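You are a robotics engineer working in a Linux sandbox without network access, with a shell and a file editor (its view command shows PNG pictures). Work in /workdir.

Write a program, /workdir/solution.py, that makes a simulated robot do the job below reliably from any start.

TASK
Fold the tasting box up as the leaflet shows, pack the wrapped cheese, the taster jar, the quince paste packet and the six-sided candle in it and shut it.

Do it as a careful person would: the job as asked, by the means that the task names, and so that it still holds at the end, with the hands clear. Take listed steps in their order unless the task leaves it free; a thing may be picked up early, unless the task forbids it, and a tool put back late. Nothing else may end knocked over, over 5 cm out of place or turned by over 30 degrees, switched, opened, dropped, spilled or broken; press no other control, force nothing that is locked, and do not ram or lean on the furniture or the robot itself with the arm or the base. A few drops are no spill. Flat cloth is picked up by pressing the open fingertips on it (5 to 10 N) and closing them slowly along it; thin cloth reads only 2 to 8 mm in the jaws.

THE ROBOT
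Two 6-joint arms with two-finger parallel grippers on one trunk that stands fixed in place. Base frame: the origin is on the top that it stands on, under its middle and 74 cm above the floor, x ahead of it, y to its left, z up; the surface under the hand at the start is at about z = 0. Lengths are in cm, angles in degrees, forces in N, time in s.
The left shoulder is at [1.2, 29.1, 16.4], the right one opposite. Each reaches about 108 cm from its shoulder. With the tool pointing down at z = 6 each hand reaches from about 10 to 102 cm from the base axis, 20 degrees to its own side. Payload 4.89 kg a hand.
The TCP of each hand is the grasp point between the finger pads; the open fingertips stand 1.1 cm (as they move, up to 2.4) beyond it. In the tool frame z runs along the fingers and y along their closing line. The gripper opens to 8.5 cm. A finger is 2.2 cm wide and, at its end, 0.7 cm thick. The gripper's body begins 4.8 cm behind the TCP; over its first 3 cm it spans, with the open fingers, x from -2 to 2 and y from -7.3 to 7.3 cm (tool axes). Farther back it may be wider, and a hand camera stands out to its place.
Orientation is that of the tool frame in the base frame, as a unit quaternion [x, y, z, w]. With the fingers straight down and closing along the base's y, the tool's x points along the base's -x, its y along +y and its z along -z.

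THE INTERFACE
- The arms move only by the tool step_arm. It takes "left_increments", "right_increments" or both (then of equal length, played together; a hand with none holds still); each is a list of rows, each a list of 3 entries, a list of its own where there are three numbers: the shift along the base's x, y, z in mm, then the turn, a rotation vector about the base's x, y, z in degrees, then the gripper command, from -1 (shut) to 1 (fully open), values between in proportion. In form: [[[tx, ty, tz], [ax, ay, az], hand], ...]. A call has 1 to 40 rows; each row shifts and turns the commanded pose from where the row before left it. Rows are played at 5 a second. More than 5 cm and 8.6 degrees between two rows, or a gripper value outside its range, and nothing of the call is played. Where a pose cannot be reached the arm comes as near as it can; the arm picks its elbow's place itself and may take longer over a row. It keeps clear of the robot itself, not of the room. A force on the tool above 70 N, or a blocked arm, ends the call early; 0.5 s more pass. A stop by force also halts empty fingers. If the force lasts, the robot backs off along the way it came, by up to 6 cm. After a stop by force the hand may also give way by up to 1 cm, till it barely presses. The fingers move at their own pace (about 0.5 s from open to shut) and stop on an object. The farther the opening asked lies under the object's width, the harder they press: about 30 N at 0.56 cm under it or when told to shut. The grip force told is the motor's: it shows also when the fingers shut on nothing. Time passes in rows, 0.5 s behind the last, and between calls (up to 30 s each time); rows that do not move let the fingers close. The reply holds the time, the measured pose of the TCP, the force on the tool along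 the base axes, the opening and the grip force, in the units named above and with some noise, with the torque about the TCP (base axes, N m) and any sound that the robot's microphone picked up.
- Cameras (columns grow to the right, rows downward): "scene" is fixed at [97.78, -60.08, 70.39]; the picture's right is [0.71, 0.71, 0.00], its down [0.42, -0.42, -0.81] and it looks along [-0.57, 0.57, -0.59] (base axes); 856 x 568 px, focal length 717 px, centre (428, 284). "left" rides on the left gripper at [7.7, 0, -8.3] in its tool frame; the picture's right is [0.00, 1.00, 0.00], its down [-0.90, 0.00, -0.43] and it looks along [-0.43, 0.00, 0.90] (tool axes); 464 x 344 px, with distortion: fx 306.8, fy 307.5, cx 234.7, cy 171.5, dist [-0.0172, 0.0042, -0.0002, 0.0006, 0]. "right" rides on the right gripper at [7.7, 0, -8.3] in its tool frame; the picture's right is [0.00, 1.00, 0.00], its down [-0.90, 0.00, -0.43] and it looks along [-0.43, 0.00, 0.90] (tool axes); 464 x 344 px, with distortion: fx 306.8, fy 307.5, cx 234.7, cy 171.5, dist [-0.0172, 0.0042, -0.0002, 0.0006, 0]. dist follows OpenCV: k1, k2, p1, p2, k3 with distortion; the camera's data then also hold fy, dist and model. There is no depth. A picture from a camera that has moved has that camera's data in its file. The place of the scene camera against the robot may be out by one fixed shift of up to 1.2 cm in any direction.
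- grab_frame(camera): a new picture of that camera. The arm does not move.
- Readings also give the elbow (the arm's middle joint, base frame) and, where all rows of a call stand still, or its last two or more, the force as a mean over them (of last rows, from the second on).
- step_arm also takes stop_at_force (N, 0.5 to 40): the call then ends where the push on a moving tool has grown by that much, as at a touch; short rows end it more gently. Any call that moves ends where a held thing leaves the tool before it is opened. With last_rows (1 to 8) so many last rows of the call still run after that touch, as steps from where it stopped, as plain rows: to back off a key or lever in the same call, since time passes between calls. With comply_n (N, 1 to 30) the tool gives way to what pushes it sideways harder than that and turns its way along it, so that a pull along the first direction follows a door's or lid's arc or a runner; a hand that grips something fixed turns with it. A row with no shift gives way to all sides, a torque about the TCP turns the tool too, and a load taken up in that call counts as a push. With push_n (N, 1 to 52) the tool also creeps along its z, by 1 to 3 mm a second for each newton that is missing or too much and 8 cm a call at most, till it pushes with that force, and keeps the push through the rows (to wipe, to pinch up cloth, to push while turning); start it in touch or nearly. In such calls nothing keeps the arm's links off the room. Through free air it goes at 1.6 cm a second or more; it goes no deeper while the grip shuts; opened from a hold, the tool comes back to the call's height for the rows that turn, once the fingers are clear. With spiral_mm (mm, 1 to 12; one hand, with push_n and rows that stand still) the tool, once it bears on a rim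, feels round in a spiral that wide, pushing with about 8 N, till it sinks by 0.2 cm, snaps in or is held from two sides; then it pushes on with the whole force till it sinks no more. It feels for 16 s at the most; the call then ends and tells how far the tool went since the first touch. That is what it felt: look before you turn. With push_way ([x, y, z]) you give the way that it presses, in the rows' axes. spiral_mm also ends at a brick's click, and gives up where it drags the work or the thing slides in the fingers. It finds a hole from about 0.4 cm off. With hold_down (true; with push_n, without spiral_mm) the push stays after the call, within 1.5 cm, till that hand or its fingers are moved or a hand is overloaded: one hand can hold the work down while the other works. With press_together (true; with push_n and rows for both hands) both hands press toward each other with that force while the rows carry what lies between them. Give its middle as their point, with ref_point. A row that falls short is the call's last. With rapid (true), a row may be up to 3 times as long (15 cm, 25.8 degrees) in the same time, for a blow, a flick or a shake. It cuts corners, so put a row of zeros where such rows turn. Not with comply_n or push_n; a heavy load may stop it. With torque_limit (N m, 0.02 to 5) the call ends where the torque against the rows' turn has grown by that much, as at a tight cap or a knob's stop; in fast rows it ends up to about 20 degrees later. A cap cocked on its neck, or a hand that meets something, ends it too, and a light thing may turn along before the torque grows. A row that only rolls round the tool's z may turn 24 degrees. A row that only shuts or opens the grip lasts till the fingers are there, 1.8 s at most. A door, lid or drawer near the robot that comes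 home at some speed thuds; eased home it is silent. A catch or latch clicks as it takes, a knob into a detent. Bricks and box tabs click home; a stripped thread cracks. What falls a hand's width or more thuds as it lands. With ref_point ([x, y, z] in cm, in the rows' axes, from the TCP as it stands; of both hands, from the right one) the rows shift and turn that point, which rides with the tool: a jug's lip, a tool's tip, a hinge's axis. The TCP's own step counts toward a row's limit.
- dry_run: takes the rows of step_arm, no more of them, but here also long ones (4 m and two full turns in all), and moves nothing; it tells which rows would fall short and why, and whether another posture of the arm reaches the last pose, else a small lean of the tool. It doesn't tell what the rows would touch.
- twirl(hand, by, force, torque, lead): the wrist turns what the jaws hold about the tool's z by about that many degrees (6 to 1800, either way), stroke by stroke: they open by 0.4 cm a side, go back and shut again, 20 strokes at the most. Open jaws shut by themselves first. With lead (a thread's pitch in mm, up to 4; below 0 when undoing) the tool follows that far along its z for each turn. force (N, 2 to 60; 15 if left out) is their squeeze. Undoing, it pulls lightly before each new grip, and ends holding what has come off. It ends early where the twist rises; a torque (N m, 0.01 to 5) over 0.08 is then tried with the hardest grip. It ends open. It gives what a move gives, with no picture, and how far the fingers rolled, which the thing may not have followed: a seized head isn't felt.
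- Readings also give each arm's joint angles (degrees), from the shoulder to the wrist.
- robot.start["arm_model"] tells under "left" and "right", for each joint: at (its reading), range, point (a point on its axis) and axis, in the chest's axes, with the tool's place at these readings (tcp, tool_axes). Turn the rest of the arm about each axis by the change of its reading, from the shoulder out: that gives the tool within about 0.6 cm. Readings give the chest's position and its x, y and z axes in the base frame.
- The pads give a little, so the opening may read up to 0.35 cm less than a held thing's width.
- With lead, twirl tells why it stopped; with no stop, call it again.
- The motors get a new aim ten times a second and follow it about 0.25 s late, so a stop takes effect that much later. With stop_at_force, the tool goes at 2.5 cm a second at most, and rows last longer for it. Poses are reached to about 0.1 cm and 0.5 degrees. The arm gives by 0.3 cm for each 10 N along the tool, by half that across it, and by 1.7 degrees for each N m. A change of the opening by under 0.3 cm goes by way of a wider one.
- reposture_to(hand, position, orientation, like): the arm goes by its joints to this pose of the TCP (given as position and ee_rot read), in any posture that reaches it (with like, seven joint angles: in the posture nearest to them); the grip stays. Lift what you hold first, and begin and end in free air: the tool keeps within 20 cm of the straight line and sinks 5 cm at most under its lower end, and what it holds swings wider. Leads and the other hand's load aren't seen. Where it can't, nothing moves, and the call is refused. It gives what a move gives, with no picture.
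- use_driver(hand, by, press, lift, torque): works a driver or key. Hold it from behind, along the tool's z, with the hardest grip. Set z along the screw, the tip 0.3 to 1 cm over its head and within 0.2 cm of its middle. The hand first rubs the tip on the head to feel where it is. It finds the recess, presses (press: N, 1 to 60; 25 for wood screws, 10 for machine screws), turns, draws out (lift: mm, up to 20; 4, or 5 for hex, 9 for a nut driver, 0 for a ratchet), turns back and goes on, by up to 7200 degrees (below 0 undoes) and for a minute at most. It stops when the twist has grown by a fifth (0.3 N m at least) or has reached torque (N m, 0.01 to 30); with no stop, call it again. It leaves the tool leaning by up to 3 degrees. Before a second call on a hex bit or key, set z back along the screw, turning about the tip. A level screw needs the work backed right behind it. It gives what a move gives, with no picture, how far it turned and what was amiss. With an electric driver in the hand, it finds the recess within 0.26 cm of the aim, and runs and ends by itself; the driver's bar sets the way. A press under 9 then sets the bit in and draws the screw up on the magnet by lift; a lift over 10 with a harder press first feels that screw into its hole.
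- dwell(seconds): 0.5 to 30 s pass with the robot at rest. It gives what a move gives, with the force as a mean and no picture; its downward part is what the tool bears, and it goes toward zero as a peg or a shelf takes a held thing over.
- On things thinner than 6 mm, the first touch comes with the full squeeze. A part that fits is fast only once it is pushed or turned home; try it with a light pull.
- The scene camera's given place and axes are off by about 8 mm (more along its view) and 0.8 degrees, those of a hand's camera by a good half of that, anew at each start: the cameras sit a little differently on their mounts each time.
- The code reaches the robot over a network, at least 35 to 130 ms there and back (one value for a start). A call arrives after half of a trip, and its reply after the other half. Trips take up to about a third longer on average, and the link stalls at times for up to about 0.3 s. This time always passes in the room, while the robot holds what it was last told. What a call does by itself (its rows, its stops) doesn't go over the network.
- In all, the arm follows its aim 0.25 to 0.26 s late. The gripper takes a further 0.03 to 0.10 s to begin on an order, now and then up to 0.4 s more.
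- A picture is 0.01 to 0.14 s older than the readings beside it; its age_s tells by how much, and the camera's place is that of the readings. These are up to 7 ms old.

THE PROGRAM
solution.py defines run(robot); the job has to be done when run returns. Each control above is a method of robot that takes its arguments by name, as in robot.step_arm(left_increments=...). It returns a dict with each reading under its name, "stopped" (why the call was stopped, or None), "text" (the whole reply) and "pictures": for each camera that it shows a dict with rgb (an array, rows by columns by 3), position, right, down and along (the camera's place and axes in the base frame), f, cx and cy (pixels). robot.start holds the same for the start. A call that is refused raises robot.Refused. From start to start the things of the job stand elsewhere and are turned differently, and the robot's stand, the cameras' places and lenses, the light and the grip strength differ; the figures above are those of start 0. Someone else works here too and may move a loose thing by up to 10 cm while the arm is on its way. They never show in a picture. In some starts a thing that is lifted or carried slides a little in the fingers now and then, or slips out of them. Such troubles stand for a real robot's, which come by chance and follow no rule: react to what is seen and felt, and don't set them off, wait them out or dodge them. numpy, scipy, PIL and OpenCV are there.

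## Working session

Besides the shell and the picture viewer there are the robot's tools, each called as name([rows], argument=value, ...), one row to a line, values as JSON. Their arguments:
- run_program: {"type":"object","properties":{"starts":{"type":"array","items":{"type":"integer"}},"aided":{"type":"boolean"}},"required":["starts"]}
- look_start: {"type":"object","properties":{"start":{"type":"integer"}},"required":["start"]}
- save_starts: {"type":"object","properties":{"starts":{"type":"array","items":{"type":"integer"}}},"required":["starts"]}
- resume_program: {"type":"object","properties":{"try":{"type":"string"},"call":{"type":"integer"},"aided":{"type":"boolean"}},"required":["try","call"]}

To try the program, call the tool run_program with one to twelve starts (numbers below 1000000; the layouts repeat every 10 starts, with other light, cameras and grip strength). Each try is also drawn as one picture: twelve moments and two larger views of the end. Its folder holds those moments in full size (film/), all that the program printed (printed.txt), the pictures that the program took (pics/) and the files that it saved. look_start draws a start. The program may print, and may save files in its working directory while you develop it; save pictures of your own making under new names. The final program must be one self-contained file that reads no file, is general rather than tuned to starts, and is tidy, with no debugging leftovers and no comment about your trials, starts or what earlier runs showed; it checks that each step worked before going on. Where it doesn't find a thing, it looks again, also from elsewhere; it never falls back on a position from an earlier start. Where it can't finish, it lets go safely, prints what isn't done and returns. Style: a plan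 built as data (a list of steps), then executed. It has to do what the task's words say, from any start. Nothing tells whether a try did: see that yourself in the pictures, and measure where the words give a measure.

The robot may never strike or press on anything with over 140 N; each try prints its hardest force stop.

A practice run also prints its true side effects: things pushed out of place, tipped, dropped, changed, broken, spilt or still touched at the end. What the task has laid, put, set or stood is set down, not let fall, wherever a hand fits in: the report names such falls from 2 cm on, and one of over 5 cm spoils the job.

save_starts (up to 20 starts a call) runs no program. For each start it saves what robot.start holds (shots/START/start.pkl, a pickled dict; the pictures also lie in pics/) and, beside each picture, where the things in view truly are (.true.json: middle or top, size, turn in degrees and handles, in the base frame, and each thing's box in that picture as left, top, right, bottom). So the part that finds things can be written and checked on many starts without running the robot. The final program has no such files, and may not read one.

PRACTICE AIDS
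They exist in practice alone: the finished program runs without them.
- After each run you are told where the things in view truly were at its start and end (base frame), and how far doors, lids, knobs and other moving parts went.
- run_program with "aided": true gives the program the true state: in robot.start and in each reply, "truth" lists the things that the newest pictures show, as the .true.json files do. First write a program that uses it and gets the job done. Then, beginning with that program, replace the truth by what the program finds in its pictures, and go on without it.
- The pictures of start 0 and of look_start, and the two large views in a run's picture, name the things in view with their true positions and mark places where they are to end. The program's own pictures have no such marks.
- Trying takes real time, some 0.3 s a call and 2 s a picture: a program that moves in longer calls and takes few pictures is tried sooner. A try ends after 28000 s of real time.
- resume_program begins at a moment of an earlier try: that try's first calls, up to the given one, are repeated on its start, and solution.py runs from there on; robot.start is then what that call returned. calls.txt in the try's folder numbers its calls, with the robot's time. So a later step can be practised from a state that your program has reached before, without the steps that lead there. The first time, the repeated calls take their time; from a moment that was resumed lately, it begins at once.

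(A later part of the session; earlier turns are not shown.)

```bash
cd /workdir && cat src/c_*.py src/e_*.py
```

```text
# ---------------------------------------------------------------- the box, the leaflet and the things

# The box's frame has its origin under the middle of the base and y towards the lid.
RIGHT, LEFT, BACK, FRONT = 1, -1, 1, -1
SIDE_NAME, END_NAME = {RIGHT: 'right', LEFT: 'left'}, {BACK: 'back', FRONT: 'front'}
CARD, WALL, LID, FLAP, WING = .3, 5.3, 18.29, 4.4, 4.5
SIDE_X, EAR_Y, FRONT_Y, BACK_Y, WING_X = 9.12, 9.3, -9.7, 9.65, 8.7
LID_Y = BACK_Y + WALL
FLAP_Y = LID_Y + LID

Panel = namedtuple('Panel', 'parent at out outline')       # the crease's place and the way from it to the panel


def both_sides(*half):
    return list(half) + [(-x, y) for x, y in reversed(half)]


PANELS = {
    'base': Panel(None, (0, BACK_Y), (0, -1), both_sides((9.16, -9.8), (9.16, BACK_Y))),
    'front wall': Panel('base', (0, FRONT_Y), (0, -1), both_sides((9.26, -15), (9.26, FRONT_Y))),
    'wall top': Panel('front wall', (0, -15), (0, -1), both_sides((8.9, -15.62), (8.9, -15))),
    'inner wall': Panel('wall top', (0, -15.62), (0, -1), both_sides((8.6, -20.8), (8.9, -15.62))),
    'back wall': Panel('base', (0, BACK_Y), (0, 1), both_sides((9.16, BACK_Y), (9.16, LID_Y))),
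    'lid': Panel('back wall', (0, LID_Y), (0, 1), both_sides((WING_X, LID_Y), (WING_X, FLAP_Y))),
    'flap': Panel('lid', (0, FLAP_Y), (0, 1), both_sides((8.25, FLAP_Y), (7.05, 37.68))),
}
for side, word in SIDE_NAME.items():
    PANELS[f'{word} side'] = Panel('base', (side * SIDE_X, 0), (side, 0), np.array(
        [(SIDE_X, -EAR_Y), (14.48, -EAR_Y), (14.48, EAR_Y), (SIDE_X, EAR_Y)]) * (side, 1))
    PANELS[f'{word} wing'] = Panel('lid', (side * WING_X, 0), (side, 0), np.array(
        [(WING_X, 15.3), (10, 15.85), (11.2, 17), (12.4, 18.8), (13.25, 20.6), (13.25, 30.75), (WING_X, 32.55)]) * (side, 1))
    for end, which in END_NAME.items():
        PANELS[f'{word} {which} ear'] = Panel(f'{word} side', (0, end * EAR_Y), (0, end), np.array(
            [(9.32, EAR_Y), (14.26, EAR_Y), (14.26, 13.3), (13.3, 15.27), (9.32, 15.27)]) * (side, end))


def panel_frames(place, angles):
    """For each panel the rotation and shift from the flat blank to the base frame."""
    frames = {None: (turn(place[2]), put(place, [0, 0, 0]))}
    for name, panel in PANELS.items():
        R, t = frames[panel.parent]
        x, y = panel.out
        K, a = np.array([[0, 0, -x], [0, 0, -y], [x, y, 0]]), angles.get(name, 0)
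        bend, at = np.eye(3) + sind(a) * K + (1 - cosd(a)) * K @ K, np.array([*panel.at, CARD / 2])
        frames[name] = R @ bend, t + R @ (at - bend @ at)
    return frames


def panel_corners(angles):
    """The corners of each panel in the box's frame."""
    frames = panel_frames((0, 0, 0), angles)
    return {name: np.asarray(panel.outline) @ frames[name][0][:, :2].T + frames[name][1] for name, panel in PANELS.items()}


def box_slabs(place, angles):
    """The panels as slabs: middle, axes and half sizes."""
    frames, slabs = panel_frames(place, angles), []
    for name, panel in PANELS.items():
        (R, t), low, high = frames[name], np.min(panel.outline, 0), np.max(panel.outline, 0)
        slabs.append((R @ [*(low + high) / 2, CARD / 2] + t, R, np.array([*(high - low) / 2, CARD / 2])))
    return slabs


def slab_gap(points, slabs):
    """The distance from each point to the nearest slab."""
    least = np.full(points.shape[:-1], 99. ** 2)
    for middle, R, half in slabs:
        beyond = np.maximum(np.abs((points - middle) @ R) - half, 0)
        least = np.minimum(least, np.einsum('...i,...i', beyond, beyond))
    return np.sqrt(least)


# The leaflet's frame has its origin under the middle of its foot and y towards its back.
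BOARD_WIDTH, BOARD_LENGTH, BOARD_SLOPE, FOOT = 42., 30.4, 60., 19.3
BOARD_EDGE, BOARD_UP = -FOOT / 2 * Y, np.array([0, cosd(BOARD_SLOPE), sind(BOARD_SLOPE)])
LEAFLET_FOOT = np.array(both_sides((BOARD_WIDTH / 2, -FOOT / 2), (BOARD_WIDTH / 2, FOOT / 2)))
LEAFLET_GRIPS = [tip_pose(BOARD_EDGE + BOARD_UP * (BOARD_LENGTH - 3), side * sind(swing) - BOARD_UP * cosd(swing), side, OPEN)
                 for swing in (0, 20, 40) for side in (X, -X)]


def leaflet_slabs(place, lift=0.):
    """The board, with a margin, its foot and its prop."""
    R = turn(place[2])
    board = R @ np.column_stack([X, BOARD_UP, np.cross(X, BOARD_UP)])
    return [(put(place, BOARD_EDGE + BOARD_UP * BOARD_LENGTH / 2 + lift * UP), board,
             np.array([BOARD_WIDTH / 2, BOARD_LENGTH / 2, .3]) + .4),
            (put(place, lift * UP), R, np.array([BOARD_WIDTH / 2, FOOT / 2, .5])),
            (put(place, [0, 3.4, 7 + lift]), R, np.array([1, 5, 7]))]


def polygon(corners, width):
    """A regular outline that is `width` across its flats, with a flat towards x."""
    a = (np.arange(corners) + .5) * 360 / corners
    return np.column_stack([cosd(a), sind(a)]) * width / 2 / cosd(180 / corners)


# Each thing is gripped across its own x; after `period` degrees it looks the same again.
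Thing = namedtuple('Thing', 'outline height period middle rim')
THINGS = {
    'cheese': Thing(polygon(24, 5.2), 2.8, 15, 'white', 'white'),
    'jar': Thing(polygon(24, 4.8), 3.1, 15, 'white', 'yellow'),
    'quince paste': Thing(np.array(both_sides((2.2, -3.3), (2.2, 3.3))), 2.4, 180, 'red', 'red'),
    'candle': Thing(polygon(6, 4.3), 2.6, 60, 'yellow', 'yellow'),
}


def thing_slab(name, place):
    thing = THINGS[name]
    return put(place, [0, 0, thing.height / 2]), turn(place[2]), np.array([*thing.outline.max(0), thing.height / 2])


def grasp(name, lean=0, roll=0, spin=0):
    """The hand's pose on a thing, in the thing's frame; with a spin of 90 it grips the thing's length."""
    tip = 1.7 * UP - .8 * (UP * cosd(lean) + Y * sind(lean)) + .6 * sind(lean) * UP
    return placed((0, 0, spin), leaning(tip, lean, 90, roll, 2 * THINGS[name].outline[:, int(spin == 90)].max()))


def all_grasps(name):
    return [grasp(name, *how) for how in product((0, 20, 35, 48), (0, 180), (0, 90)[:1 + (THINGS[name].period == 180)])]


# ---------------------------------------------------------------- planning

FEET = np.array([[0, 0, 6.3], [6, 42, 7.7], [6, -42, 7.7]])        # x, y, radius of the mast's and the arms' feet
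FENCE = 67.                                                        # the arms need this much room to each side
GONE = np.array([999., 0, 0])                                      # a place at which nothing is in the way
TIGHT, ROOMY, AMPLE = .6, 1.3, 4.                                  # clearances: to go on, to aim for, and enough

Part = namedtuple('Part', 'way helps')                             # key poses of one hand, and choices for the other
Variant = namedtuple('Variant', 'how parts')
Choice = namedtuple('Choice', 'score hand how ways helps')


def stacked(ways):
    """Ways of equal length as one pose of arrays."""
    return Pose(*(np.array([[pose[i] for pose in way] for way in ways]) for i in range(3)))


def spread_over(places, points):
    """Points of the box's frame at each of many places."""
    return np.asarray(points, float) @ np.swapaxes(turn(places[:, 2]), 1, 2) + (places * [1, 1, 0])[:, None]


def seen_from(places, points):
    """Points of the base frame in the box's frame at each of many places."""
    return (points - (places * [1, 1, 0])[:, None]) @ turn(places[:, 2])


def outlines(states, names=PANELS):
    return [corners[name] for corners, name in product(map(panel_corners, states), names)]


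class Footprint:
    """How far it is from some convex outlines, seen from above."""

    def __init__(self, some):
        chart = np.ones((400, 400), np.uint8)
        for corners in some:
            cv2.fillConvexPoly(chart, np.int32(np.rint(corners[:, 1::-1] * 2 + 200)), 0)
        self.far = np.minimum(cv2.distanceTransform(chart, cv2.DIST_L2, 5) / 2, 99)

    def gaps(self, places, circles):
        """The gap to each circle (x, y, radius) at each place."""
        cells = np.clip(np.rint(seen_from(places, circles * [1, 1, 0]) * 2 + 200), 0, 399).astype(int)
        return self.far[cells[..., 0], cells[..., 1]] - circles[:, 2]

    def passing(self, place, goals, circles):
        """The least gap to each circle on the straight slide to each goal."""
        return np.min([self.gaps(place + t * (goals - place), circles) for t in steps(1 / 12, 1, 1 / 12)], 0)

    def free(self, place, goals, circles):
        """For each goal, whether a straight slide to it meets none of the circles."""
        least = np.minimum(self.gaps(place[None], circles) - .3, .6)
        return (self.passing(place, goals, circles) >= least).all(1)


LEAFLET_PRINT = Footprint([LEAFLET_FOOT])


class Room:
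    """What is known of the table and of all that is on it."""

    def __init__(self):
        self.table = self.place = self.leaflet_home = None
        self.leaflet = GONE
        self.fence, self.swing = (-FENCE, FENCE), dict.fromkeys(HANDS, JOINT_RANGE)
        self.angles, self.things, self.packed, self.locked = {}, {}, {}, set()
        self.failures, self.random, self.passed = 0, np.random.default_rng(0), {hand: np.zeros((0, 6)) for hand in HANDS}

    def whim(self, *shape):
        """A little chance in each choice after a step has failed, so that the next try is not the same."""
        return self.failures * self.random.random(shape)

    def set_leaflet(self, place):
        """The shoulders cannot turn past where their housings would meet the leaflet."""
        self.leaflet, q = place, np.outer(np.arange(-171, 172), np.eye(6)[0])
        for hand in HANDS:
            barred = q[slab_gap(balls(hand, q, q[:, 1])[:, 3], leaflet_slabs(place)) < RADII[3] + .25, 0]
            self.swing[hand] = np.array([[barred[barred < 20].max(initial=-169) - 1, barred[barred > 20].min(initial=169) + 1],
                                         *JOINT_RANGE[1:]])

    @contextmanager
    def supposing(self, leaflet):
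        """Takes the leaflet to stand elsewhere for a while."""
        known = self.leaflet
        self.set_leaflet(leaflet)
        try:
            yield
        finally:
            self.set_leaflet(known)

    def set_table(self, place, half):
        """The arms may reach a little beyond the table's ends; farther out there may be a wall."""
        self.table, ends = (place, half), place[1] + (np.abs(turn(place[2])[1, :2]) @ half + 11) * np.array([-1, 1])
        self.fence = min(ends[0], -FENCE), max(ends[1], FENCE)

    def inside(self, points):
        """How far points lie inside the table's edge."""
        place, half = self.table
        return (half - np.abs((points[..., :2] - place[:2]) @ turn(place[2])[:2, :2])).min(-1)

    def fixed_circles(self, step=None):
        """The robot's feet and the leaflet's; the box must not end where the leaflet has to go back to."""
        places = [self.leaflet] + [self.leaflet_home] * (self.leaflet_home is not None and step is PLAN[-1])
        return np.vstack([FEET, *(put(place, border(LEAFLET_FOOT, 2)[:, :3]) + .5 * UP for place in places)])

    def box_circles(self, above=-1):
        """The box's edges, as far as they are above some height."""
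        edges = carried(panel_frames(self.place, self.angles), EDGE_PANEL, EDGE_POINT)[::3]
        return edges[edges[:, 2] > above] * [1, 1, 0]

    def packed_places(self):
        return {name: put(self.place, spot) for name, spot in self.packed.items()}

    def thing_circles(self, names):
        return np.reshape([[*self.things[name][:2], np.linalg.norm(THINGS[name].outline, axis=1).max()]
                           for name in names], (-1, 3))

    def slabs(self, things=(), box=False):
        """The leaflet, some things and, if asked for, those panels of the box that do not lie flat."""
        panels = box_slabs(self.place, self.angles) if box and self.place is not None else []
        return (leaflet_slabs(self.leaflet) + [thing_slab(name, self.things[name]) for name in things]
                + [slab for slab in panels if slab[0][2] > .8])

    def clearance(self, hand, q, w, slabs):
        """An arm's balls, and how clear it is of its joints' stops, the table, the fence, the mast, itself and some slabs."""
        B = balls(hand, q, w)
        return B, np.nan_to_num(np.min([
            (np.minimum(B[..., 1] - self.fence[0], self.fence[1] - B[..., 1]) - RADII).min(-1),
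            np.minimum(q - self.swing[hand][:, 0], self.swing[hand][:, 1] - q).min(-1) / 3,
            (B[..., 2] - RADII)[..., 2:-8].min(-1), gap(B, BERTH, MAST[:, :3], MAST[:, 3]) + 1,
            gap(B[..., OUTER, :], RADII[OUTER], B[..., ROOT, :], RADII[ROOT]) - 2.8,
            (slab_gap(B, slabs) - RADII)[..., 2:].min(-1)], 0), nan=-99)

    def clear_at(self, hand, poses, slabs):
        p, R, w = map(np.array, zip(*poses))
        return self.clearance(hand, joints(hand, p, R), w, slabs)

    def reach(self, hand, places, ways, slabs, tall=()):
        """An arm's balls and least clearance for each place of the box and each way."""
        ways, R = stacked(ways), turn(places[:, 2])[:, None, None]
        q = joints(hand, (R @ ways.p[..., None])[..., 0] + (places * [1, 1, 0])[:, None, None], R @ ways.R)
        B, clear = self.clearance(hand, q, ways.w, slabs)
        if tall:
            links = seen_from(places, B[..., LINKS, :].reshape(len(places), -1, 3)).reshape(B[..., LINKS, :].shape)
            clear = np.fmin(clear, (slab_gap(links, tall) - RADII[LINKS]).min(-1))
        return B, np.where(np.ptp(q[..., 5], axis=-1) < 180, clear.min(-1), -99)

    def best_help(self, hand, places, part, slabs, tall, least, enough):
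        """For each place, the clearance of a part with the best help of the other hand, and which that is."""
        B, own = (a[:, 0] for a in self.reach(hand, places, [part.way], slabs, tall))
        which = np.zeros(len(places), int)
        if part.helps is None:
            return own, which
        best, first = np.full(len(places), -99.), 0
        while first < len(part.helps):
            left = np.flatnonzero((own > least) & (best < np.minimum(own, enough)))
            if not len(left):
                break
            some = part.helps[first:first + 1 + 300 // len(left)]
            C, clear = self.reach(other(hand), places[left], some, slabs, tall)
            between = np.minimum(gap(B[left, None], BERTH, C[..., LINKS, :], BERTH[LINKS]),
                                 gap(B[left, None][..., LINKS, :], BERTH[LINKS], C[..., HAND, :], BERTH[HAND]))
            clear = np.fmin(np.minimum(clear, np.minimum(own[left, None], enough)), between.min(-1) + .5)
            better = clear.max(1) > best[left]
            best[left[better]], which[left[better]] = clear.max(1)[better], first + clear.argmax(1)[better]
            first += len(some)
        return best, which

    def choose(self, step, things):
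        """The best way to do a step where the box is, clear of some things; None if there is none."""
        here, slabs, best, top = self.place[None], self.slabs(things), None, -np.inf
        if (self.inside(put(self.place, step.rests)).min() < -.6
                or step.sweep.gaps(here, self.fixed_circles(step)).min() < 0
                or step.sweep.gaps(here, self.thing_circles(things)).min(initial=9) < 0):
            return None
        for variant, hand in product(step.options, HANDS):
            shunned = self.whim()
            least = max(TIGHT, top + shunned)
            found = [self.best_help(hand, here, part, slabs, step.tall, least, AMPLE) for part in variant.parts]
            score = min(AMPLE, *(clear[0] for clear, _ in found))
            if score > least:
                top = score - shunned
                best = Choice(score, hand, variant.how, [part.way for part in variant.parts],
                              [part.helps and part.helps[i[0]] for part, (_, i) in zip(variant.parts, found)])
        return best

    def suits(self, step, places, need):
        """Whether a step can be done at each of many places."""
        fit = ((self.inside(spread_over(places, step.rests)).min(1) > need - .9)
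               & (step.footprint.gaps(places, self.fixed_circles(step)).min(1) > 1))
        done, slabs = np.zeros(len(places), bool), self.slabs()
        for variant, hand in product(step.options, HANDS):
            left = np.flatnonzero(fit & ~done)
            for part in variant.parts:
                if len(left):
                    left = left[self.best_help(hand, places[left], part, slabs, step.tall, need, need + .1)[0] > need]
            done[left] = True
        return done

    def in_the_way(self, goals):
        """For each goal, which things the box would meet as it slides there."""
        return Footprint(outlines([self.angles])).passing(self.place, goals, self.thing_circles(self.things)) < 1.5

    def good_places(self, step, least=0):
        """Places, some `least` way off but within a slide, at which a step can be done, and with how much room."""
        turns = steps(-60, 60, 7.5) if self.angles else [0]
        moves = np.array(list(product(range(-24, 37, 2), range(-42, 43, 3), turns)))
        goals = self.place + moves[np.linalg.norm(moves[:, :2], axis=1) >= least]
        goals = goals[self.inside(spread_over(goals, step.rests)).min(1) > 0]
        goals = goals[Footprint(outlines([self.angles])).free(self.place, goals, self.fixed_circles())]
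        for need in (ROOMY + .8, ROOMY + .2, TIGHT + .3):
            left = goals[self.suits(step, goals, need)] if len(goals) else goals
            if len(left) >= 8:
                break
        return left, need

    def better_place(self, coming, least=0):
        """A place at which the next step, and as many more as may be, can be done; None if there is none."""
        left, need = self.good_places(coming[0], least)
        if not len(left):
            return None
        cost = (np.linalg.norm((left - self.place)[:, :2], axis=1) + .3 * np.abs(left[:, 2] - self.place[2])
                + 25 * self.in_the_way(left).sum(1) + 4 * self.whim(len(left)))
        alive = np.argsort(cost)[:1500]
        for step in coming[1:] if self.angles else ():
            if len(alive):
                alive = alive[self.suits(step, left[alive], need)]
                cost[alive] -= 8
        return left[cost.argmin()]

    def best_stroke(self, grips, place, move, own, slabs, lift=0.):
        """The hand, the grip and the largest part of a move that it can make with a thing of some `own` slabs."""
        places = place + steps(0, 1, 1 / 6)[:, None] * move
        ways, tall = [[moved(grip, max(7, lift) * UP), grip] for grip in grips], [slab for slab in own if slab[0][2] > 6]
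        clear = np.array([np.minimum.accumulate(self.reach(hand, places, ways, slabs, tall)[1]) for hand in HANDS])
        merit = np.where(clear > TIGHT, np.minimum(clear, AMPLE) + 4 * np.arange(7)[:, None] + 2 * self.whim(*clear.shape), -99)[:, 1:]
        hand, part, grip = np.unravel_index(merit.argmax(), merit.shape)
        return HANDS[hand], grips[grip], (part + 1) / 6 * (merit.max() > 0)

    def leaflet_lifts(self, goals):
        """Just off the table where the leaflet's straight way to a goal is free, else over the things and the box."""
        circles = np.vstack([self.thing_circles(self.things), self.box_circles()]) + UP
        return np.where(LEAFLET_PRINT.free(self.leaflet, goals, circles), .8, 10)

    def leaflet_stroke(self, goal):
        """The hand, the grip, the part of the way to a goal that it can carry the leaflet, and how high."""
        lift = self.leaflet_lifts(goal[None])[0]
        own, box = leaflet_slabs(NOWHERE) + leaflet_slabs(NOWHERE, lift), box_slabs(self.place, self.angles)
        return *self.best_stroke(LEAFLET_GRIPS, self.leaflet, goal - self.leaflet, own, box, lift), lift

    def leaflet_aside(self, works):
        """A place for the leaflet at which something works, within one stroke of where it is and of its home."""
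        home, foot = self.leaflet if self.leaflet_home is None else self.leaflet_home, LEAFLET_PRINT
        goals = home + np.array(list(product(range(-40, 41, 4), range(-70, 71, 5), [0])))
        goals = goals[self.inside(spread_over(goals, border(LEAFLET_FOOT, 9)[:, :3])).min(1) > 2]
        goals = goals[(foot.gaps(goals, np.vstack([self.thing_circles(self.things), self.box_circles()])).min(1) > 1.6)
                      & foot.free(self.leaflet, goals, np.vstack([FEET, self.box_circles(6.5)]) + UP)
                      & foot.free(home, goals, FEET + UP)]
        off_stage = foot.gaps(goals, np.array([[34, -12, 0], [34, 12, 0]])).sum(1)
        cost = np.linalg.norm((goals - home)[:, :2], axis=1) / 2 + 4 * self.leaflet_lifts(goals) - off_stage
        for goal in goals[np.argsort(cost)]:
            if self.leaflet_stroke(goal)[2] == 1:
                with self.supposing(goal):
                    if self.leaflet_stroke(home)[2] == 1 and works():
                        return goal
        return None

    def free_places(self, name, goal, hands):
        """Places for a thing that are out of the box's way up to its goal, and that some hands can reach upright."""
        spots = np.array([(x, y, 2.6) for x in range(-30, 80, 3) for y in range(-84, 85, 3)])
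        others = np.vstack([self.fixed_circles(), FEET[1:] + 9 * UP, self.thing_circles(self.things)])
        space = np.minimum(self.inside(spots) + 2.5, (np.linalg.norm((spots[:, None] - others)[..., :2], axis=2) - others[:, 2]).min(1))
        away = Footprint(outlines([self.angles])).gaps(self.place + steps(0, 1, 1 / 6)[:, None] * (goal - self.place), spots).min(0)
        cost = np.linalg.norm((spots - self.things[name])[:, :2], axis=1) - 4 * np.minimum(away, 18) - 12 * np.minimum(space, 9)
        cost += 80 * (spots[:, 0] < 10)
        places = np.array([(*spots[i, :2], yaw) for i in np.argsort(cost) if space[i] > 6.5 and away[i] > 5
                           for yaw in range(0, 360, 90)]).reshape(-1, 3)
        way = [moved(grasp(name), 10 * UP), grasp(name)]
        fit = {hand: self.reach(hand, places, [way], self.slabs())[1][:, 0] > 2 for hand in HANDS}
        return np.vstack([places[:0], *(places[fit[hand] & fit[second]][:8] for hand in hands for second in HANDS)])

    def carries(self, name, goals, grips):
        """Ways to take a thing to one of some goals, the best first: hand, grip, and its places before and after."""
        starts = self.things[name] + np.outer(np.arange(0, 360, max(30, THINGS[name].period)), UP)
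        others, found = [thing for thing in self.things if thing != name], []
        for grip, hand in product(grips, HANDS):
            wide = moved(grip, w=min(OPEN, grip.w + 2))
            first = self.reach(hand, starts, [[moved(wide, 10 * UP), wide]], self.slabs(others, box=True))[1][:, 0]
            second = self.reach(hand, goals, [[moved(grip, 10 * UP), grip]], self.slabs(others))[1][:, 0]
            spins = [joints(hand, put(place, grip.p), turn(place[2]) @ grip.R)[5] for place in (*starts, *goals)]
            swing = np.nan_to_num(np.abs(np.subtract.outer(spins[:len(starts)], spins[len(starts):])))
            clear = np.minimum.outer(first, second)
            far = np.linalg.norm((starts[0] - SHOULDER * MIRROR[hand])[:2]) + np.linalg.norm((goals - starts[0])[:, :2], axis=1)
            merit = np.minimum(clear, 3) - swing / 400 - 4 * grip.R[2, 2] - far / 40 - grip.w / 4 + self.whim(*clear.shape) / 2
            i, j = np.unravel_index(np.where(clear > TIGHT, merit, -99).argmax(), merit.shape)
            if clear[i, j] > TIGHT:
                found.append((-merit[i, j], len(found), hand, grip, starts[i], goals[j]))
        return [way[2:] for way in sorted(found)]

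    def route(self, hand, start, goal, second, w, room):
        """Joint angles from one pose to another that keep some `room` to all things and to the second arm's balls."""
        slabs = self.slabs(self.things, box=True)
        weights = np.array([1.6, 1.6, 1.2, .7, .7, .5])

        def clearance(q):
            B, clear = self.clearance(hand, q, np.full(len(q), w), slabs)
            return np.fmin(np.minimum(clear, (B[..., 2] - RADII)[:, -8:].min(1) - 1), apart(B, second))

        def free(a, b):
            q = np.linspace(a, b, 2 + int(np.abs((b - a) * weights).max() / 2))
            need = np.minimum(room, (ends - .15 + .04 * np.linalg.norm((q[:, None] - nodes[:2]) * weights, axis=2)).min(1))
            return (clearance(q) > need).all()

        vias = [moved(pose, up * UP) for up in (0, 5, 10, 16, 24) for pose in (start, goal)]
        nodes = joints(hand, np.array([pose.p for pose in vias]), np.array([pose.R for pose in vias]))
        ends = clearance(nodes[:2])
        if not (ends[0] > -50 and ends[1] >= 0):
            return None
        random = self.random
        for count in (0, 60) if room > 2 else (0, 60, 300):
            between = nodes[0] + random.random((count, 6)) * (nodes[1] - nodes[0])
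            between[::3, 1:3] = random.uniform([-30, 50], [30, 110], (count // 3, 2))
            between[1::3, 1:3] = random.uniform([-45, 95], [-5, 145], (count // 3, 2))
            between += random.normal(0, [15, 10, 12, 0, 8, 30], (count, 6))
            between[:, 3] = between[:, 1] + between[:, 2] - random.uniform(*np.sort(nodes[:2] @ [0, 1, 1, -1, 0, 0]) + [-10, 10], count)
            nodes = np.vstack([nodes, between, self.passed[hand][:30 * (count == 60)]])
            nodes = np.vstack([nodes[:2], nodes[2:][clearance(nodes[2:]) > room + .2]])
            lengths = np.linalg.norm((nodes[:, None] - nodes) * weights, axis=2) + 8
            for _ in range(20 + count):
                cost, before = dijkstra(lengths, indices=1, return_predecessors=True)
                if np.isinf(cost[0]):
                    break
                path = [0]
                while path[-1] != 1:
                    path.append(before[path[-1]])
                blocked = [(i, j) for i, j in zip(path, path[1:]) if not free(nodes[i], nodes[j])]
                if not blocked:
                    self.passed[hand] = np.vstack([nodes[path], self.passed[hand][:30]])
                    return nodes[path]
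                for i, j in blocked:
                    lengths[i, j] = lengths[j, i] = 0
        return None
```

```bash
cd /workdir && cat src/f_*.py
```

```text
# ---------------------------------------------------------------- the steps, in the box's frame

CREEP = .09                 # cm a row, for fingertips that are on the table


class Crease:
    """Hand poses at a crease: u runs outward from it, z up and s along it."""

    def __init__(self, at, out, along=(0, 0)):
        self.at, self.out, self.along = (np.array([*v, 0.]) for v in (at, out, along))

    def pose(self, u, z, s, lean, inner, camera, w):
        across = self.out * cosd(lean) - UP * sind(lean)
        return tip_pose(self.at + u * self.out + z * UP + s * self.along + inner * across,
                        -UP * cosd(lean) - self.out * sind(lean), camera, w)

    def edgewise(self, u, z, lean, camera):
        """Shut fingers with the tip of their narrow inner side at u, z."""
        return self.pose(u, z, 0, lean, FINGER / 2, camera * self.out, 0.)

    def astride(self, u, z, w, lean=0., s=0.):
        """Fingers that open across the crease, with the tip of the inner pad at u, z, s."""
        return self.pose(u, z, s, lean, w / 2, self.along, w)


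def shape(poses):
    return np.array([hand_balls(pose.p, pose.R[:, 0], pose.R[:, 2], pose.w) for pose in poses])


def sparing(ways, states):
    """Those ways on which all of a hand but its fingertips keeps clear of the table and of the box in some states."""
    B, slabs = np.array([shape(way) for way in ways]), [slab for angles in states for slab in box_slabs(NOWHERE, angles)]
    return list(compress(ways, (np.minimum(slab_gap(B, slabs), B[..., 2]) - RADII[HAND])[..., ~FINGERS[HAND]].min((1, 2)) > .3))


def leaving_room(helps, way, states=(), least=1.5):
    """Those ways of a second hand that also keep clear of the first hand's way."""
    helps, first = sparing(helps, states), shape(way)
    return [some for some in helps if gap(shape(some)[:, None], RADII[HAND], first, RADII[HAND]).min() > least]


def helpers(tips, way, states, leans=(12, 30), least=1.5):
    """The ways in which a second hand can have its fingertips on one of some points."""
    hows = product(leans, tips, range(0, 360, 45), range(0, 360, 90))
    return leaving_room([[leaning(tip, lean, *how)] for lean, tip, *how in hows], way, states, least)


class Step:
    """A piece of work on the box, as a rule by one hand while the other holds the box down."""
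    leaves = {}             # the angles that it leaves panels at
    passes = ()             # other angles on the way there
    accepts = {}            # the ranges that those must then lie in
    rests = [(x, y, 0) for x in (-5, 5) for y in (-6, 9)]       # points that must lie on the table

    def prepare(self, before):
        self.before, self.after = before, {**before, **self.leaves}
        self.states = [before, *({**before, **angles} for angles in self.passes), self.after]
        corners = [panel_corners(angles) for angles in self.states]
        self.sweep = Footprint(outlines(self.states, [name for name in PANELS if np.ptp([c[name] for c in corners], axis=0).max() > 1]))
        self.footprint = Footprint(outlines(self.states))
        self.tall = [slab for angles in self.states for slab in box_slabs(NOWHERE, angles) if slab[0][2] > 6]
        self.options = list(self.variants())

    def do(self, job, choice):
        job.take_up(self, choice)
        self.start(job, choice)
        self.work(job, choice.hand, choice.how, choice)
        job.room.angles = dict(self.after)
        job.let_go(choice.hand, other(choice.hand))

    def start(self, job, choice):
        job.hold_down(other(choice.hand), choice.helps[0][0])
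        job.measure(job.look(*CAMERAS), ())

    def done(self, room):
        return all(low <= room.angles.get(name, 0) <= high for name, (low, high) in self.accepts.items())


class Fold(Step):
    """Lifts a panel by its edge and folds it far over, so that it springs back to where it belongs."""

    def __init__(self, panel, at, length, top, dwell, rest, holds):
        self.name, self.panel = f'fold up the {panel}', panel
        self.crease, self.length = Crease(at, PANELS[panel].out), length
        self.top, self.dwell, self.holds = top, dwell, holds
        self.leaves, self.passes, self.accepts = {panel: rest}, [{panel: top - 4}], {panel: (rest - 22, rest + 25)}
        if PANELS[panel].parent == 'lid':
            self.rests = [(x, y, 0) for x in (-5, 5) for y in (3, 29)]
        else:
            self.leaves.update({name: -40 for name in PANELS if PANELS[name].parent == panel})

    def behind(self, r, angle, camera):
        """The fingertips on the panel's outer face, r from the crease."""
        lean = np.interp(angle, [30, 60, 100, 150], [0, 12, 12, 0])
        off = np.interp(angle, [0, 70], [0, CARD / 2])
        return self.crease.edgewise(r * cosd(angle) + off * sind(angle), r * sind(angle) + off * (1 - cosd(angle)), lean, camera)

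    def variants(self):
        for camera in (1, -1):
            way = [self.crease.edgewise(self.length + 1.2, z, 0, camera) for z in (8, 0)]
            way += [self.behind(self.length - 1.1, angle, camera) for angle in (60, self.top)]
            yield Variant(camera, [Part(way, helpers(self.holds, way, self.states, (12, 27, 42)))])

    def work(self, job, hand, camera, choice):
        L, inner = self.length, self.length - 1.1

        def beside(z):
            return self.crease.edgewise(L + .7, z, 0, camera)

        job.go(hand, beside(8), beside(.7))
        floor = job.feel_table(hand, beside(0))
        edge, r = self.crease.edgewise(L, floor, 0, camera), L - .4
        job.skim(hand, edge, -self.crease.out)
        if job.room.angles.get(self.panel, 0) < 20:
            r = L - job.bear_on(hand, edge, -self.crease.out, 14.5)
            job.go(hand, *(self.behind(r, angle, camera) for angle in steps(3, 27, 3)))
            job.go(hand, beside(r * sind(27)), beside(.8))
            job.skim(hand, edge, -self.crease.out)
            r += .1
        job.go(hand, self.crease.edgewise(r, floor, 0, camera), speed=CREEP, still=2)
        job.go(hand, *(self.behind(np.interp(angle, [30, 70], [r, inner]), angle, camera)
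                       for angle in [*steps(3, 30, 3), *steps(34, self.top, 5)]), still=3)
        aim = self.top
        for _ in range(self.dwell):
            tip = job.tip(hand) - self.crease.at
            aim += self.top - 2 - np.degrees(np.arctan2(tip[2] - CARD / 2, tip @ self.crease.out - FINGER / 2))
            job.go(hand, self.behind(inner, aim, camera), still=3)
        job.go(hand, *(self.behind(inner, angle, camera) for angle in steps(self.top, 50, 10)),
               self.crease.edgewise(L, 8, 0, camera))


class TuckEar(Step):
    """Sweeps an ear far into the box, low down, so that its soft side wall does not give way."""

    def __init__(self, side, end, top, rest):
        self.panel = f'{SIDE_NAME[side]} {END_NAME[end]} ear'
        self.name, self.side, self.end, self.top = f'tuck in the {self.panel}', side, end, top
        self.crease = Crease((side * SIDE_X, end * EAR_Y), (side, 0), (0, end))
        self.leaves, self.passes, self.accepts = {self.panel: rest}, [{self.panel: 20}], {self.panel: (60, 120)}

    def behind(self, angle, camera, up=0.):
        off = FINGER / 2 * abs(cosd(angle)) + .7 * abs(sind(angle)) + CARD / 2
        u, s = off * cosd(angle) - 4.3 * sind(angle), off * sind(angle) + 4.3 * cosd(angle)
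        return self.crease.pose(u, 1.3 + up, s, np.interp(angle, [45, 135], [14, -8]), 0, camera * self.crease.out, 0.)

    def variants(self):
        for camera in (1, -1):
            way = [self.behind(-65, camera, 7)] + [self.behind(angle, camera) for angle in (-65, 0, 80, self.top)]
            yield Variant(camera, [Part(way, helpers([(-3 * self.side, -3 * self.end, CARD)], way, self.states))])

    def work(self, job, hand, camera, choice):
        job.go(hand, self.behind(-65, camera, 7), self.behind(-65, camera))
        job.go(hand, *(self.behind(angle, camera) for angle in steps(-55, self.top, 8)), still=8)
        job.go(hand, *(self.behind(angle, camera) for angle in steps(140, 65, 15)), self.behind(65, camera, 7))


class Raise(Step):
    """Takes a chain of panels by its side edge, turns it upright about its first crease and lets it down again."""

    def __init__(self, panel, r, edge, load, top, upright, rest, hold):
        self.name, self.panel, self.r, self.edge, self.load = f'fold up the {panel}', panel, r, edge, load
        self.top, self.hold = top, hold
        self.leaves, self.passes, self.accepts = {panel: rest}, [{panel: 45}, upright], {panel: (rest - 14, rest + 20)}

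    def at(self, angle, side, camera, out=0., up=0.):
        panel = PANELS[self.panel]
        tip = [side * (self.edge + FINGER / 2 + out), panel.at[1] + panel.out[1] * self.r * cosd(angle), self.r * sind(angle) + up]
        return tip_pose(tip, -UP, camera * X)

    def variants(self):
        for how in product((RIGHT, LEFT), (1, -1)):
            way = [self.at(0, *how, 1, 8)] + [self.at(angle, *how, 1) for angle in (0, 45, self.top)]
            yield Variant(how, [Part(way, helpers([self.hold], way, self.states))])

    def lift(self, job, hand, how, first, load):
        """Takes the edge where it stands at a first angle; tells whether it stayed on the fingers till it was upright."""
        inward = -how[0] * X
        way = turn(job.room.place[2]) @ inward
        job.go(hand, self.at(first, *how, .7, 8), self.at(first, *how, .7, .7))
        up = max(-2, .3 - self.r * sind(first)) if first else job.feel_table(hand, self.at(0, *how, .7))
        job.skim(hand, self.at(first, *how, 0, up), inward)
        job.go(hand, self.at(first, *how, -.1, up), speed=CREEP)
        job.arms.press(hand, way, load)

        def felt():
            return job.force(hand) @ inward < -load / 3

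        def carry(a, b, pace):
            job.go(hand, *(self.at(angle, *how, -.1, up) for angle in steps(a, b, np.degrees(pace / self.r))), still=3,
                   push_n=load, push_way=list(way))
            return felt()

        held = felt() and carry(first, 40, .4) and carry(40, 62, .4) and carry(62, self.top, .6)
        if held:
            carry(self.top, self.leaves[self.panel] - np.degrees(up / self.r), .7)
        job.arms.back_off(hand, way * (abs(job.tip(hand)[0]) - self.edge - FINGER / 2 - 1.2))
        job.arms.shift(hand, 6 * UP)
        return held

    def work(self, job, hand, how, choice):
        for again in range(3):
            first = job.room.angles.get(self.panel, 0)
            if self.lift(job, hand, how, min(first, 38) * (first > 10 and again < 2), self.load + again):
                return
            job.measure(job.look(*CAMERAS), list(self.accepts))
        raise Trouble(f'the {self.panel} slips off the fingers')


class RollFront(Step):
    """Rolls the inner wall over the ears and down; the other hand then presses its tabs home."""
    name = 'roll the inner wall over and click its tabs home'
    leaves = {'front wall': 90, 'wall top': 90, 'inner wall': 90, 'right side': 90, 'left side': 90,
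              'right front ear': 90, 'left front ear': 90}
    accepts = {'front wall': (80, 100)}
    SPRUNG = {'front wall': 52, 'wall top': 40, 'inner wall': 62}

    @staticmethod
    def way(camera, rolled=False):
        crease = Crease((2.5 * camera, FRONT_Y), (0, -1), (camera, 0))
        if rolled:
            way = [crease.astride(u, z, OPEN, 25) for u, z in ((-1, 13), (-2.7, 7.6), (-7.2, 7.2))]
        else:
            way = [crease.astride(12.5, 9.5, 4, 25), crease.astride(11.7, 5.2, 4, 25)]
            way += [crease.astride(9.3 * cosd(angle) + .7 * sind(angle), 9.3 * sind(angle), 4, 25) for angle in steps(35, 90, 5)]
        for angle in steps(95 if rolled else 5, 160, 5):
            top = min(90, angle)
            u = -.62 * sind(top) - 3.7 * sind(angle) + np.interp(angle, [0, 65], [.8, CARD / 2]) * cosd(angle)
            z = 5.45 + .62 * cosd(top) + np.interp(angle, [0, 60], [3.3, 3.7]) * cosd(angle) + CARD / 2 * sind(angle)
            lean = np.interp(angle, [90, 135, 160], [25, 10, 0])
            outer = .17 + np.interp(angle, [75, 105], [.7, 0])
            way.append(crease.astride(u, z, max(4 if angle < 60 else 0, (outer - u) / cosd(lean)), lean))
        return way + [crease.astride(-.7, 2, .85)]

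    def variants(self):
        for camera in (1, -1):
            way = self.way(camera)
            key, tops = [way[i] for i in (0, 1, 13, 31, -1)], [(-x * camera, -9.35, 5.8) for x in (6, 7.5)]
            yield Variant(camera, [Part(key, helpers([(0, 3, CARD)], key, self.states)),
                                   Part(way[-1:], helpers(tops, way[-1:], [self.after], (15, 30, 45), .5))])

    def work(self, job, hand, camera, choice):
        way, second, top = self.way(camera, job.room.angles.get('inner wall', 0) > 20), other(hand), choice.helps[1][0]
        job.room.angles.update(self.SPRUNG)
        job.go(hand, *way[:-1])
        job.room.angles = dict(self.after)
        self.draw_in(job, hand, way[-1])
        job.let_go(second)
        job.bring({second: placed(job.room.place, moved(top, 3 * UP))}, stay=hand)
        job.arms.heard.clear()
        for again in range(3):
            if again:
                self.draw_in(job, hand, way[-1])
            job.go(second, moved(top, 1.3 * UP))
            job.arms.touch(second, -2 * UP, 5)
            for force in (15, 28, 42):
                job.arms.press(second, -UP, force)
            job.arms.back_off(second, 4 * UP)
            if job.arms.heard.count('click') >= 2:
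                break
        job.go(hand, moved(way[-1], w=4), still=2)
        job.go(hand, moved(way[-1], 7 * UP, 4))
        if job.arms.heard.count('click') < 2:
            job.room.angles.update(self.SPRUNG)
            raise Trouble('the tabs did not click')
        job.room.locked = set(self.leaves)

    @staticmethod
    def draw_in(job, hand, pinch):
        """Squeezes the two walls together and lifts, till the tabs have come over the base to their slots."""
        job.go(hand, moved(pinch, .3 * Y, 0), still=3)
        for up in (.3, .6, .9, 1.2):
            close = job.arms.width(hand) < 1.05
            job.go(hand, moved(pinch, up * UP, 0), still=3)
            if close:
                break
        job.go(hand, moved(pinch, up / 2 * UP), still=3)


class Pack(Step):
    """Sets a thing down in a quarter of the tray, with the fingers across that quarter's diagonal."""

    def __init__(self, thing, side, end):
        self.name, self.thing = f'pack the {thing}', thing
        self.slots = [np.array([3.7 * side, 3.7 * end, -45 * side * end + spin]) for spin in (0, 180)]

    def variants(self):
        for slot in self.slots:
            grip = placed(slot, grasp(self.thing))
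            yield Variant(slot, [Part([moved(grip, 10 * UP), grip], None)])

    def do(self, job, choice):
        job.pack(self.thing, self.slots)

    def done(self, room):
        return self.thing in room.packed


def lid_point(wall, lid, a, n=0., x=0.):
    """The point a along the lid from its hinge and n off its outer face."""
    both = wall + lid
    return np.array([x, BACK_Y + WALL * cosd(wall) + a * cosd(both) + n * sind(both),
                     CARD / 2 + WALL * sind(wall) + a * sind(both) - n * cosd(both)])


class BendLid(Step):
    """Lifts the lid from under its flap and bends it far forward; the other hand keeps the box from sliding."""
    name = 'fold the lid forward'
    leaves, accepts = {'back wall': 50, 'lid': 30}, {'back wall': (36, 75), 'lid': (15, 60)}
    passes = [{'back wall': 45}, {'back wall': 90}, {'back wall': 90, 'lid': 62}]
    PATH = np.array([(0, 0, 23, -1.1), (0, 0, 19.6, -1.1), (12, 0, 18.8, .3), (25, 3, 17.3, .9),       # back wall, lid,
                     (45, 7, 16.5, 1), (67, 8, 16.5, 1), (89, 10, 16.5, .9), (89, 36, 16.5, .9), (89, 62, 16.5, .9)])      # along, off

    def at(self, t, azimuth, roll):
        wall, lid, along, off = (np.interp(t, range(len(column)), column) for column in self.PATH.T)
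        return leaning(lid_point(wall, lid, along, off), np.interp(wall + lid, [40, 100, 140], [50, 35, 20]), azimuth, roll)

    def variants(self):
        for how in product((90, 55, 125), (180, 130, 230)):
            way = [moved(self.at(0, *how), 7 * UP)] + [self.at(t, *how) for t in (0, 4, 6, 8)]
            yield Variant(how, [Part(way, helpers([(0, -11.3, 2.5)], way, self.states[3:4], (20, 35)))])

    def start(self, job, choice):
        job.go(other(choice.hand), moved(choice.helps[0][0], 8 * UP - Y), moved(choice.helps[0][0], -Y), choice.helps[0][0])

    def work(self, job, hand, how, choice):
        job.go(hand, choice.ways[0][0], *(self.at(t, *how) for t in steps(0, 8, .2)), still=8)
        job.go(hand, *(self.at(t, *how) for t in steps(8, 4, .25)), moved(self.at(4, *how), 4 * Y + 2 * UP))
        job.go(other(hand), moved(choice.helps[0][0], -2 * Y), moved(choice.helps[0][0], 6 * UP - 2 * Y))


class Shut(Step):
    """One open hand brings back wall and lid home as a corner; the other tucks the flap in behind the front wall."""
    name = 'shut the box'
    leaves = {'back wall': 90, 'lid': 91, 'flap': 88, 'right back ear': 90, 'left back ear': 90}
    passes, accepts = [{'back wall': 90, 'lid': 45}], {'back wall': (82, 98), 'lid': (84, 99)}
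    MEET = [(-11.5, 12.5), (-9.8, 10.5), (-8.3, 9.5), (-7.4, 9.3)]                      # the tucking fingertips' y, z
    TUCK = [(72, -7.6, 8.3), (76, -7.9, 7.3), (79, -8.2, 6.8), (81, -8.4, 6.6)]         # the lid's angle and y, z

    @staticmethod
    def corner(lid, camera, swing, back=-.1):
        """One fingertip on the upright back wall and the other on the lid."""
        leans = np.arange(0, 80, .1)
        lean = leans[np.abs((OPEN * sind(leans) - 1.8) * sind(lid) - (OPEN * cosd(leans) - .25) * cosd(lid)).argmin()]
        along = -UP * cosd(lean) - Y * sind(lean)
        tip = np.array([0, 9.9 + back - OPEN / 2 * cosd(lean), 3.8 + OPEN / 2 * sind(lean)])
        return tip_pose(tip - FINGER / 2 * sind(abs(swing)) * along, along * cosd(swing) + X * sind(swing),
                        camera * (X * cosd(swing) - along * sind(swing)), OPEN)

    def variants(self):
        spots = [(-16, 13), (-16, 13), self.MEET[-1], self.TUCK[-1][1:]]
        tucks = [[leaning((0, y, z), 55, *how) for y, z in spots] for how in product((270, 240, 300), (90, 270))]
        for swing, camera in product((0, -30, 30), (1, -1)):
            way = [self.corner(40, camera, swing, 13)] + [self.corner(lid, camera, swing) for lid in (40, 68, 81)]
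            yield Variant((camera, swing), [Part(way, leaving_room(tucks, way, least=0))])

    def start(self, job, choice):
        job.go(other(choice.hand), choice.helps[0][0])

    def work(self, job, hand, how, choice):
        second, waiting = other(hand), choice.helps[0][0]

        def tuck(y, z):
            return placed(job.room.place, moved(waiting, (y + 16) * Y + (z - 13) * UP))

        job.go(hand, self.corner(40, *how, 13))
        job.go(hand, *(self.corner(lid, *how) for lid in (40, 50, 60, 68)), speed=1, still=2)
        job.arms.go(second, *(tuck(y, z) for y, z in self.MEET), speed=.7, still=2)
        for lid, y, z in self.TUCK:
            job.arms.play({hand: [placed(job.room.place, self.corner(lid, *how))], second: [tuck(y, z)]}, speed=.4, still=2)
        job.arms.go(second, tuck(-16, 10))
        for lid in (85, 88, 91, 93):
            job.go(hand, self.corner(lid, *how), speed=.4, still=3)
            if job.force(hand)[2] > 8 and lid < 91:
                job.go(hand, self.corner(60, *how), self.corner(40, *how), self.corner(40, *how, 13), speed=1.5)
                raise Trouble('the flap or a wing did not go in')
        job.go(hand, moved(self.corner(93, *how), 2 * Y + 6 * UP), speed=1)


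PLAN = [
    *(Fold(f'{SIDE_NAME[side]} side', (side * SIDE_X, 0), 5.36, 163, 3, 91, [(-x * side, y, CARD) for x in (4, 2) for y in (-3.5, 3.5)])
      for side in (RIGHT, LEFT)),
    *(TuckEar(side, FRONT, top=154, rest=84) for side in (RIGHT, LEFT)),
    Raise('front wall', r=9.5, edge=8.69, load=9, top=87, upright={'front wall': 87}, rest=40, hold=(0, 3, CARD)),
    RollFront(),
    *(TuckEar(side, BACK, top=170, rest=93) for side in (RIGHT, LEFT)),
    Raise('back wall', r=19, edge=13.25, load=6.5, top=97, upright={'back wall': 88, 'lid': 13}, rest=4, hold=(0, -1, CARD)),
    *(Fold(f'{SIDE_NAME[side]} wing', (side * WING_X, 25), 4.55, 167, 1, 90, [(-x * side, y, CARD) for x in (3.5, 1.5) for y in (21, 28)])
      for side in (RIGHT, LEFT)),
    Fold('flap', (0, FLAP_Y), 4.44, 107, 0, 56, [(0, 21, CARD)]),
    Pack('cheese', RIGHT, FRONT), Pack('jar', RIGHT, BACK), Pack('quince paste', LEFT, BACK), Pack('candle', LEFT, FRONT),
    BendLid(), Shut(),
]
```

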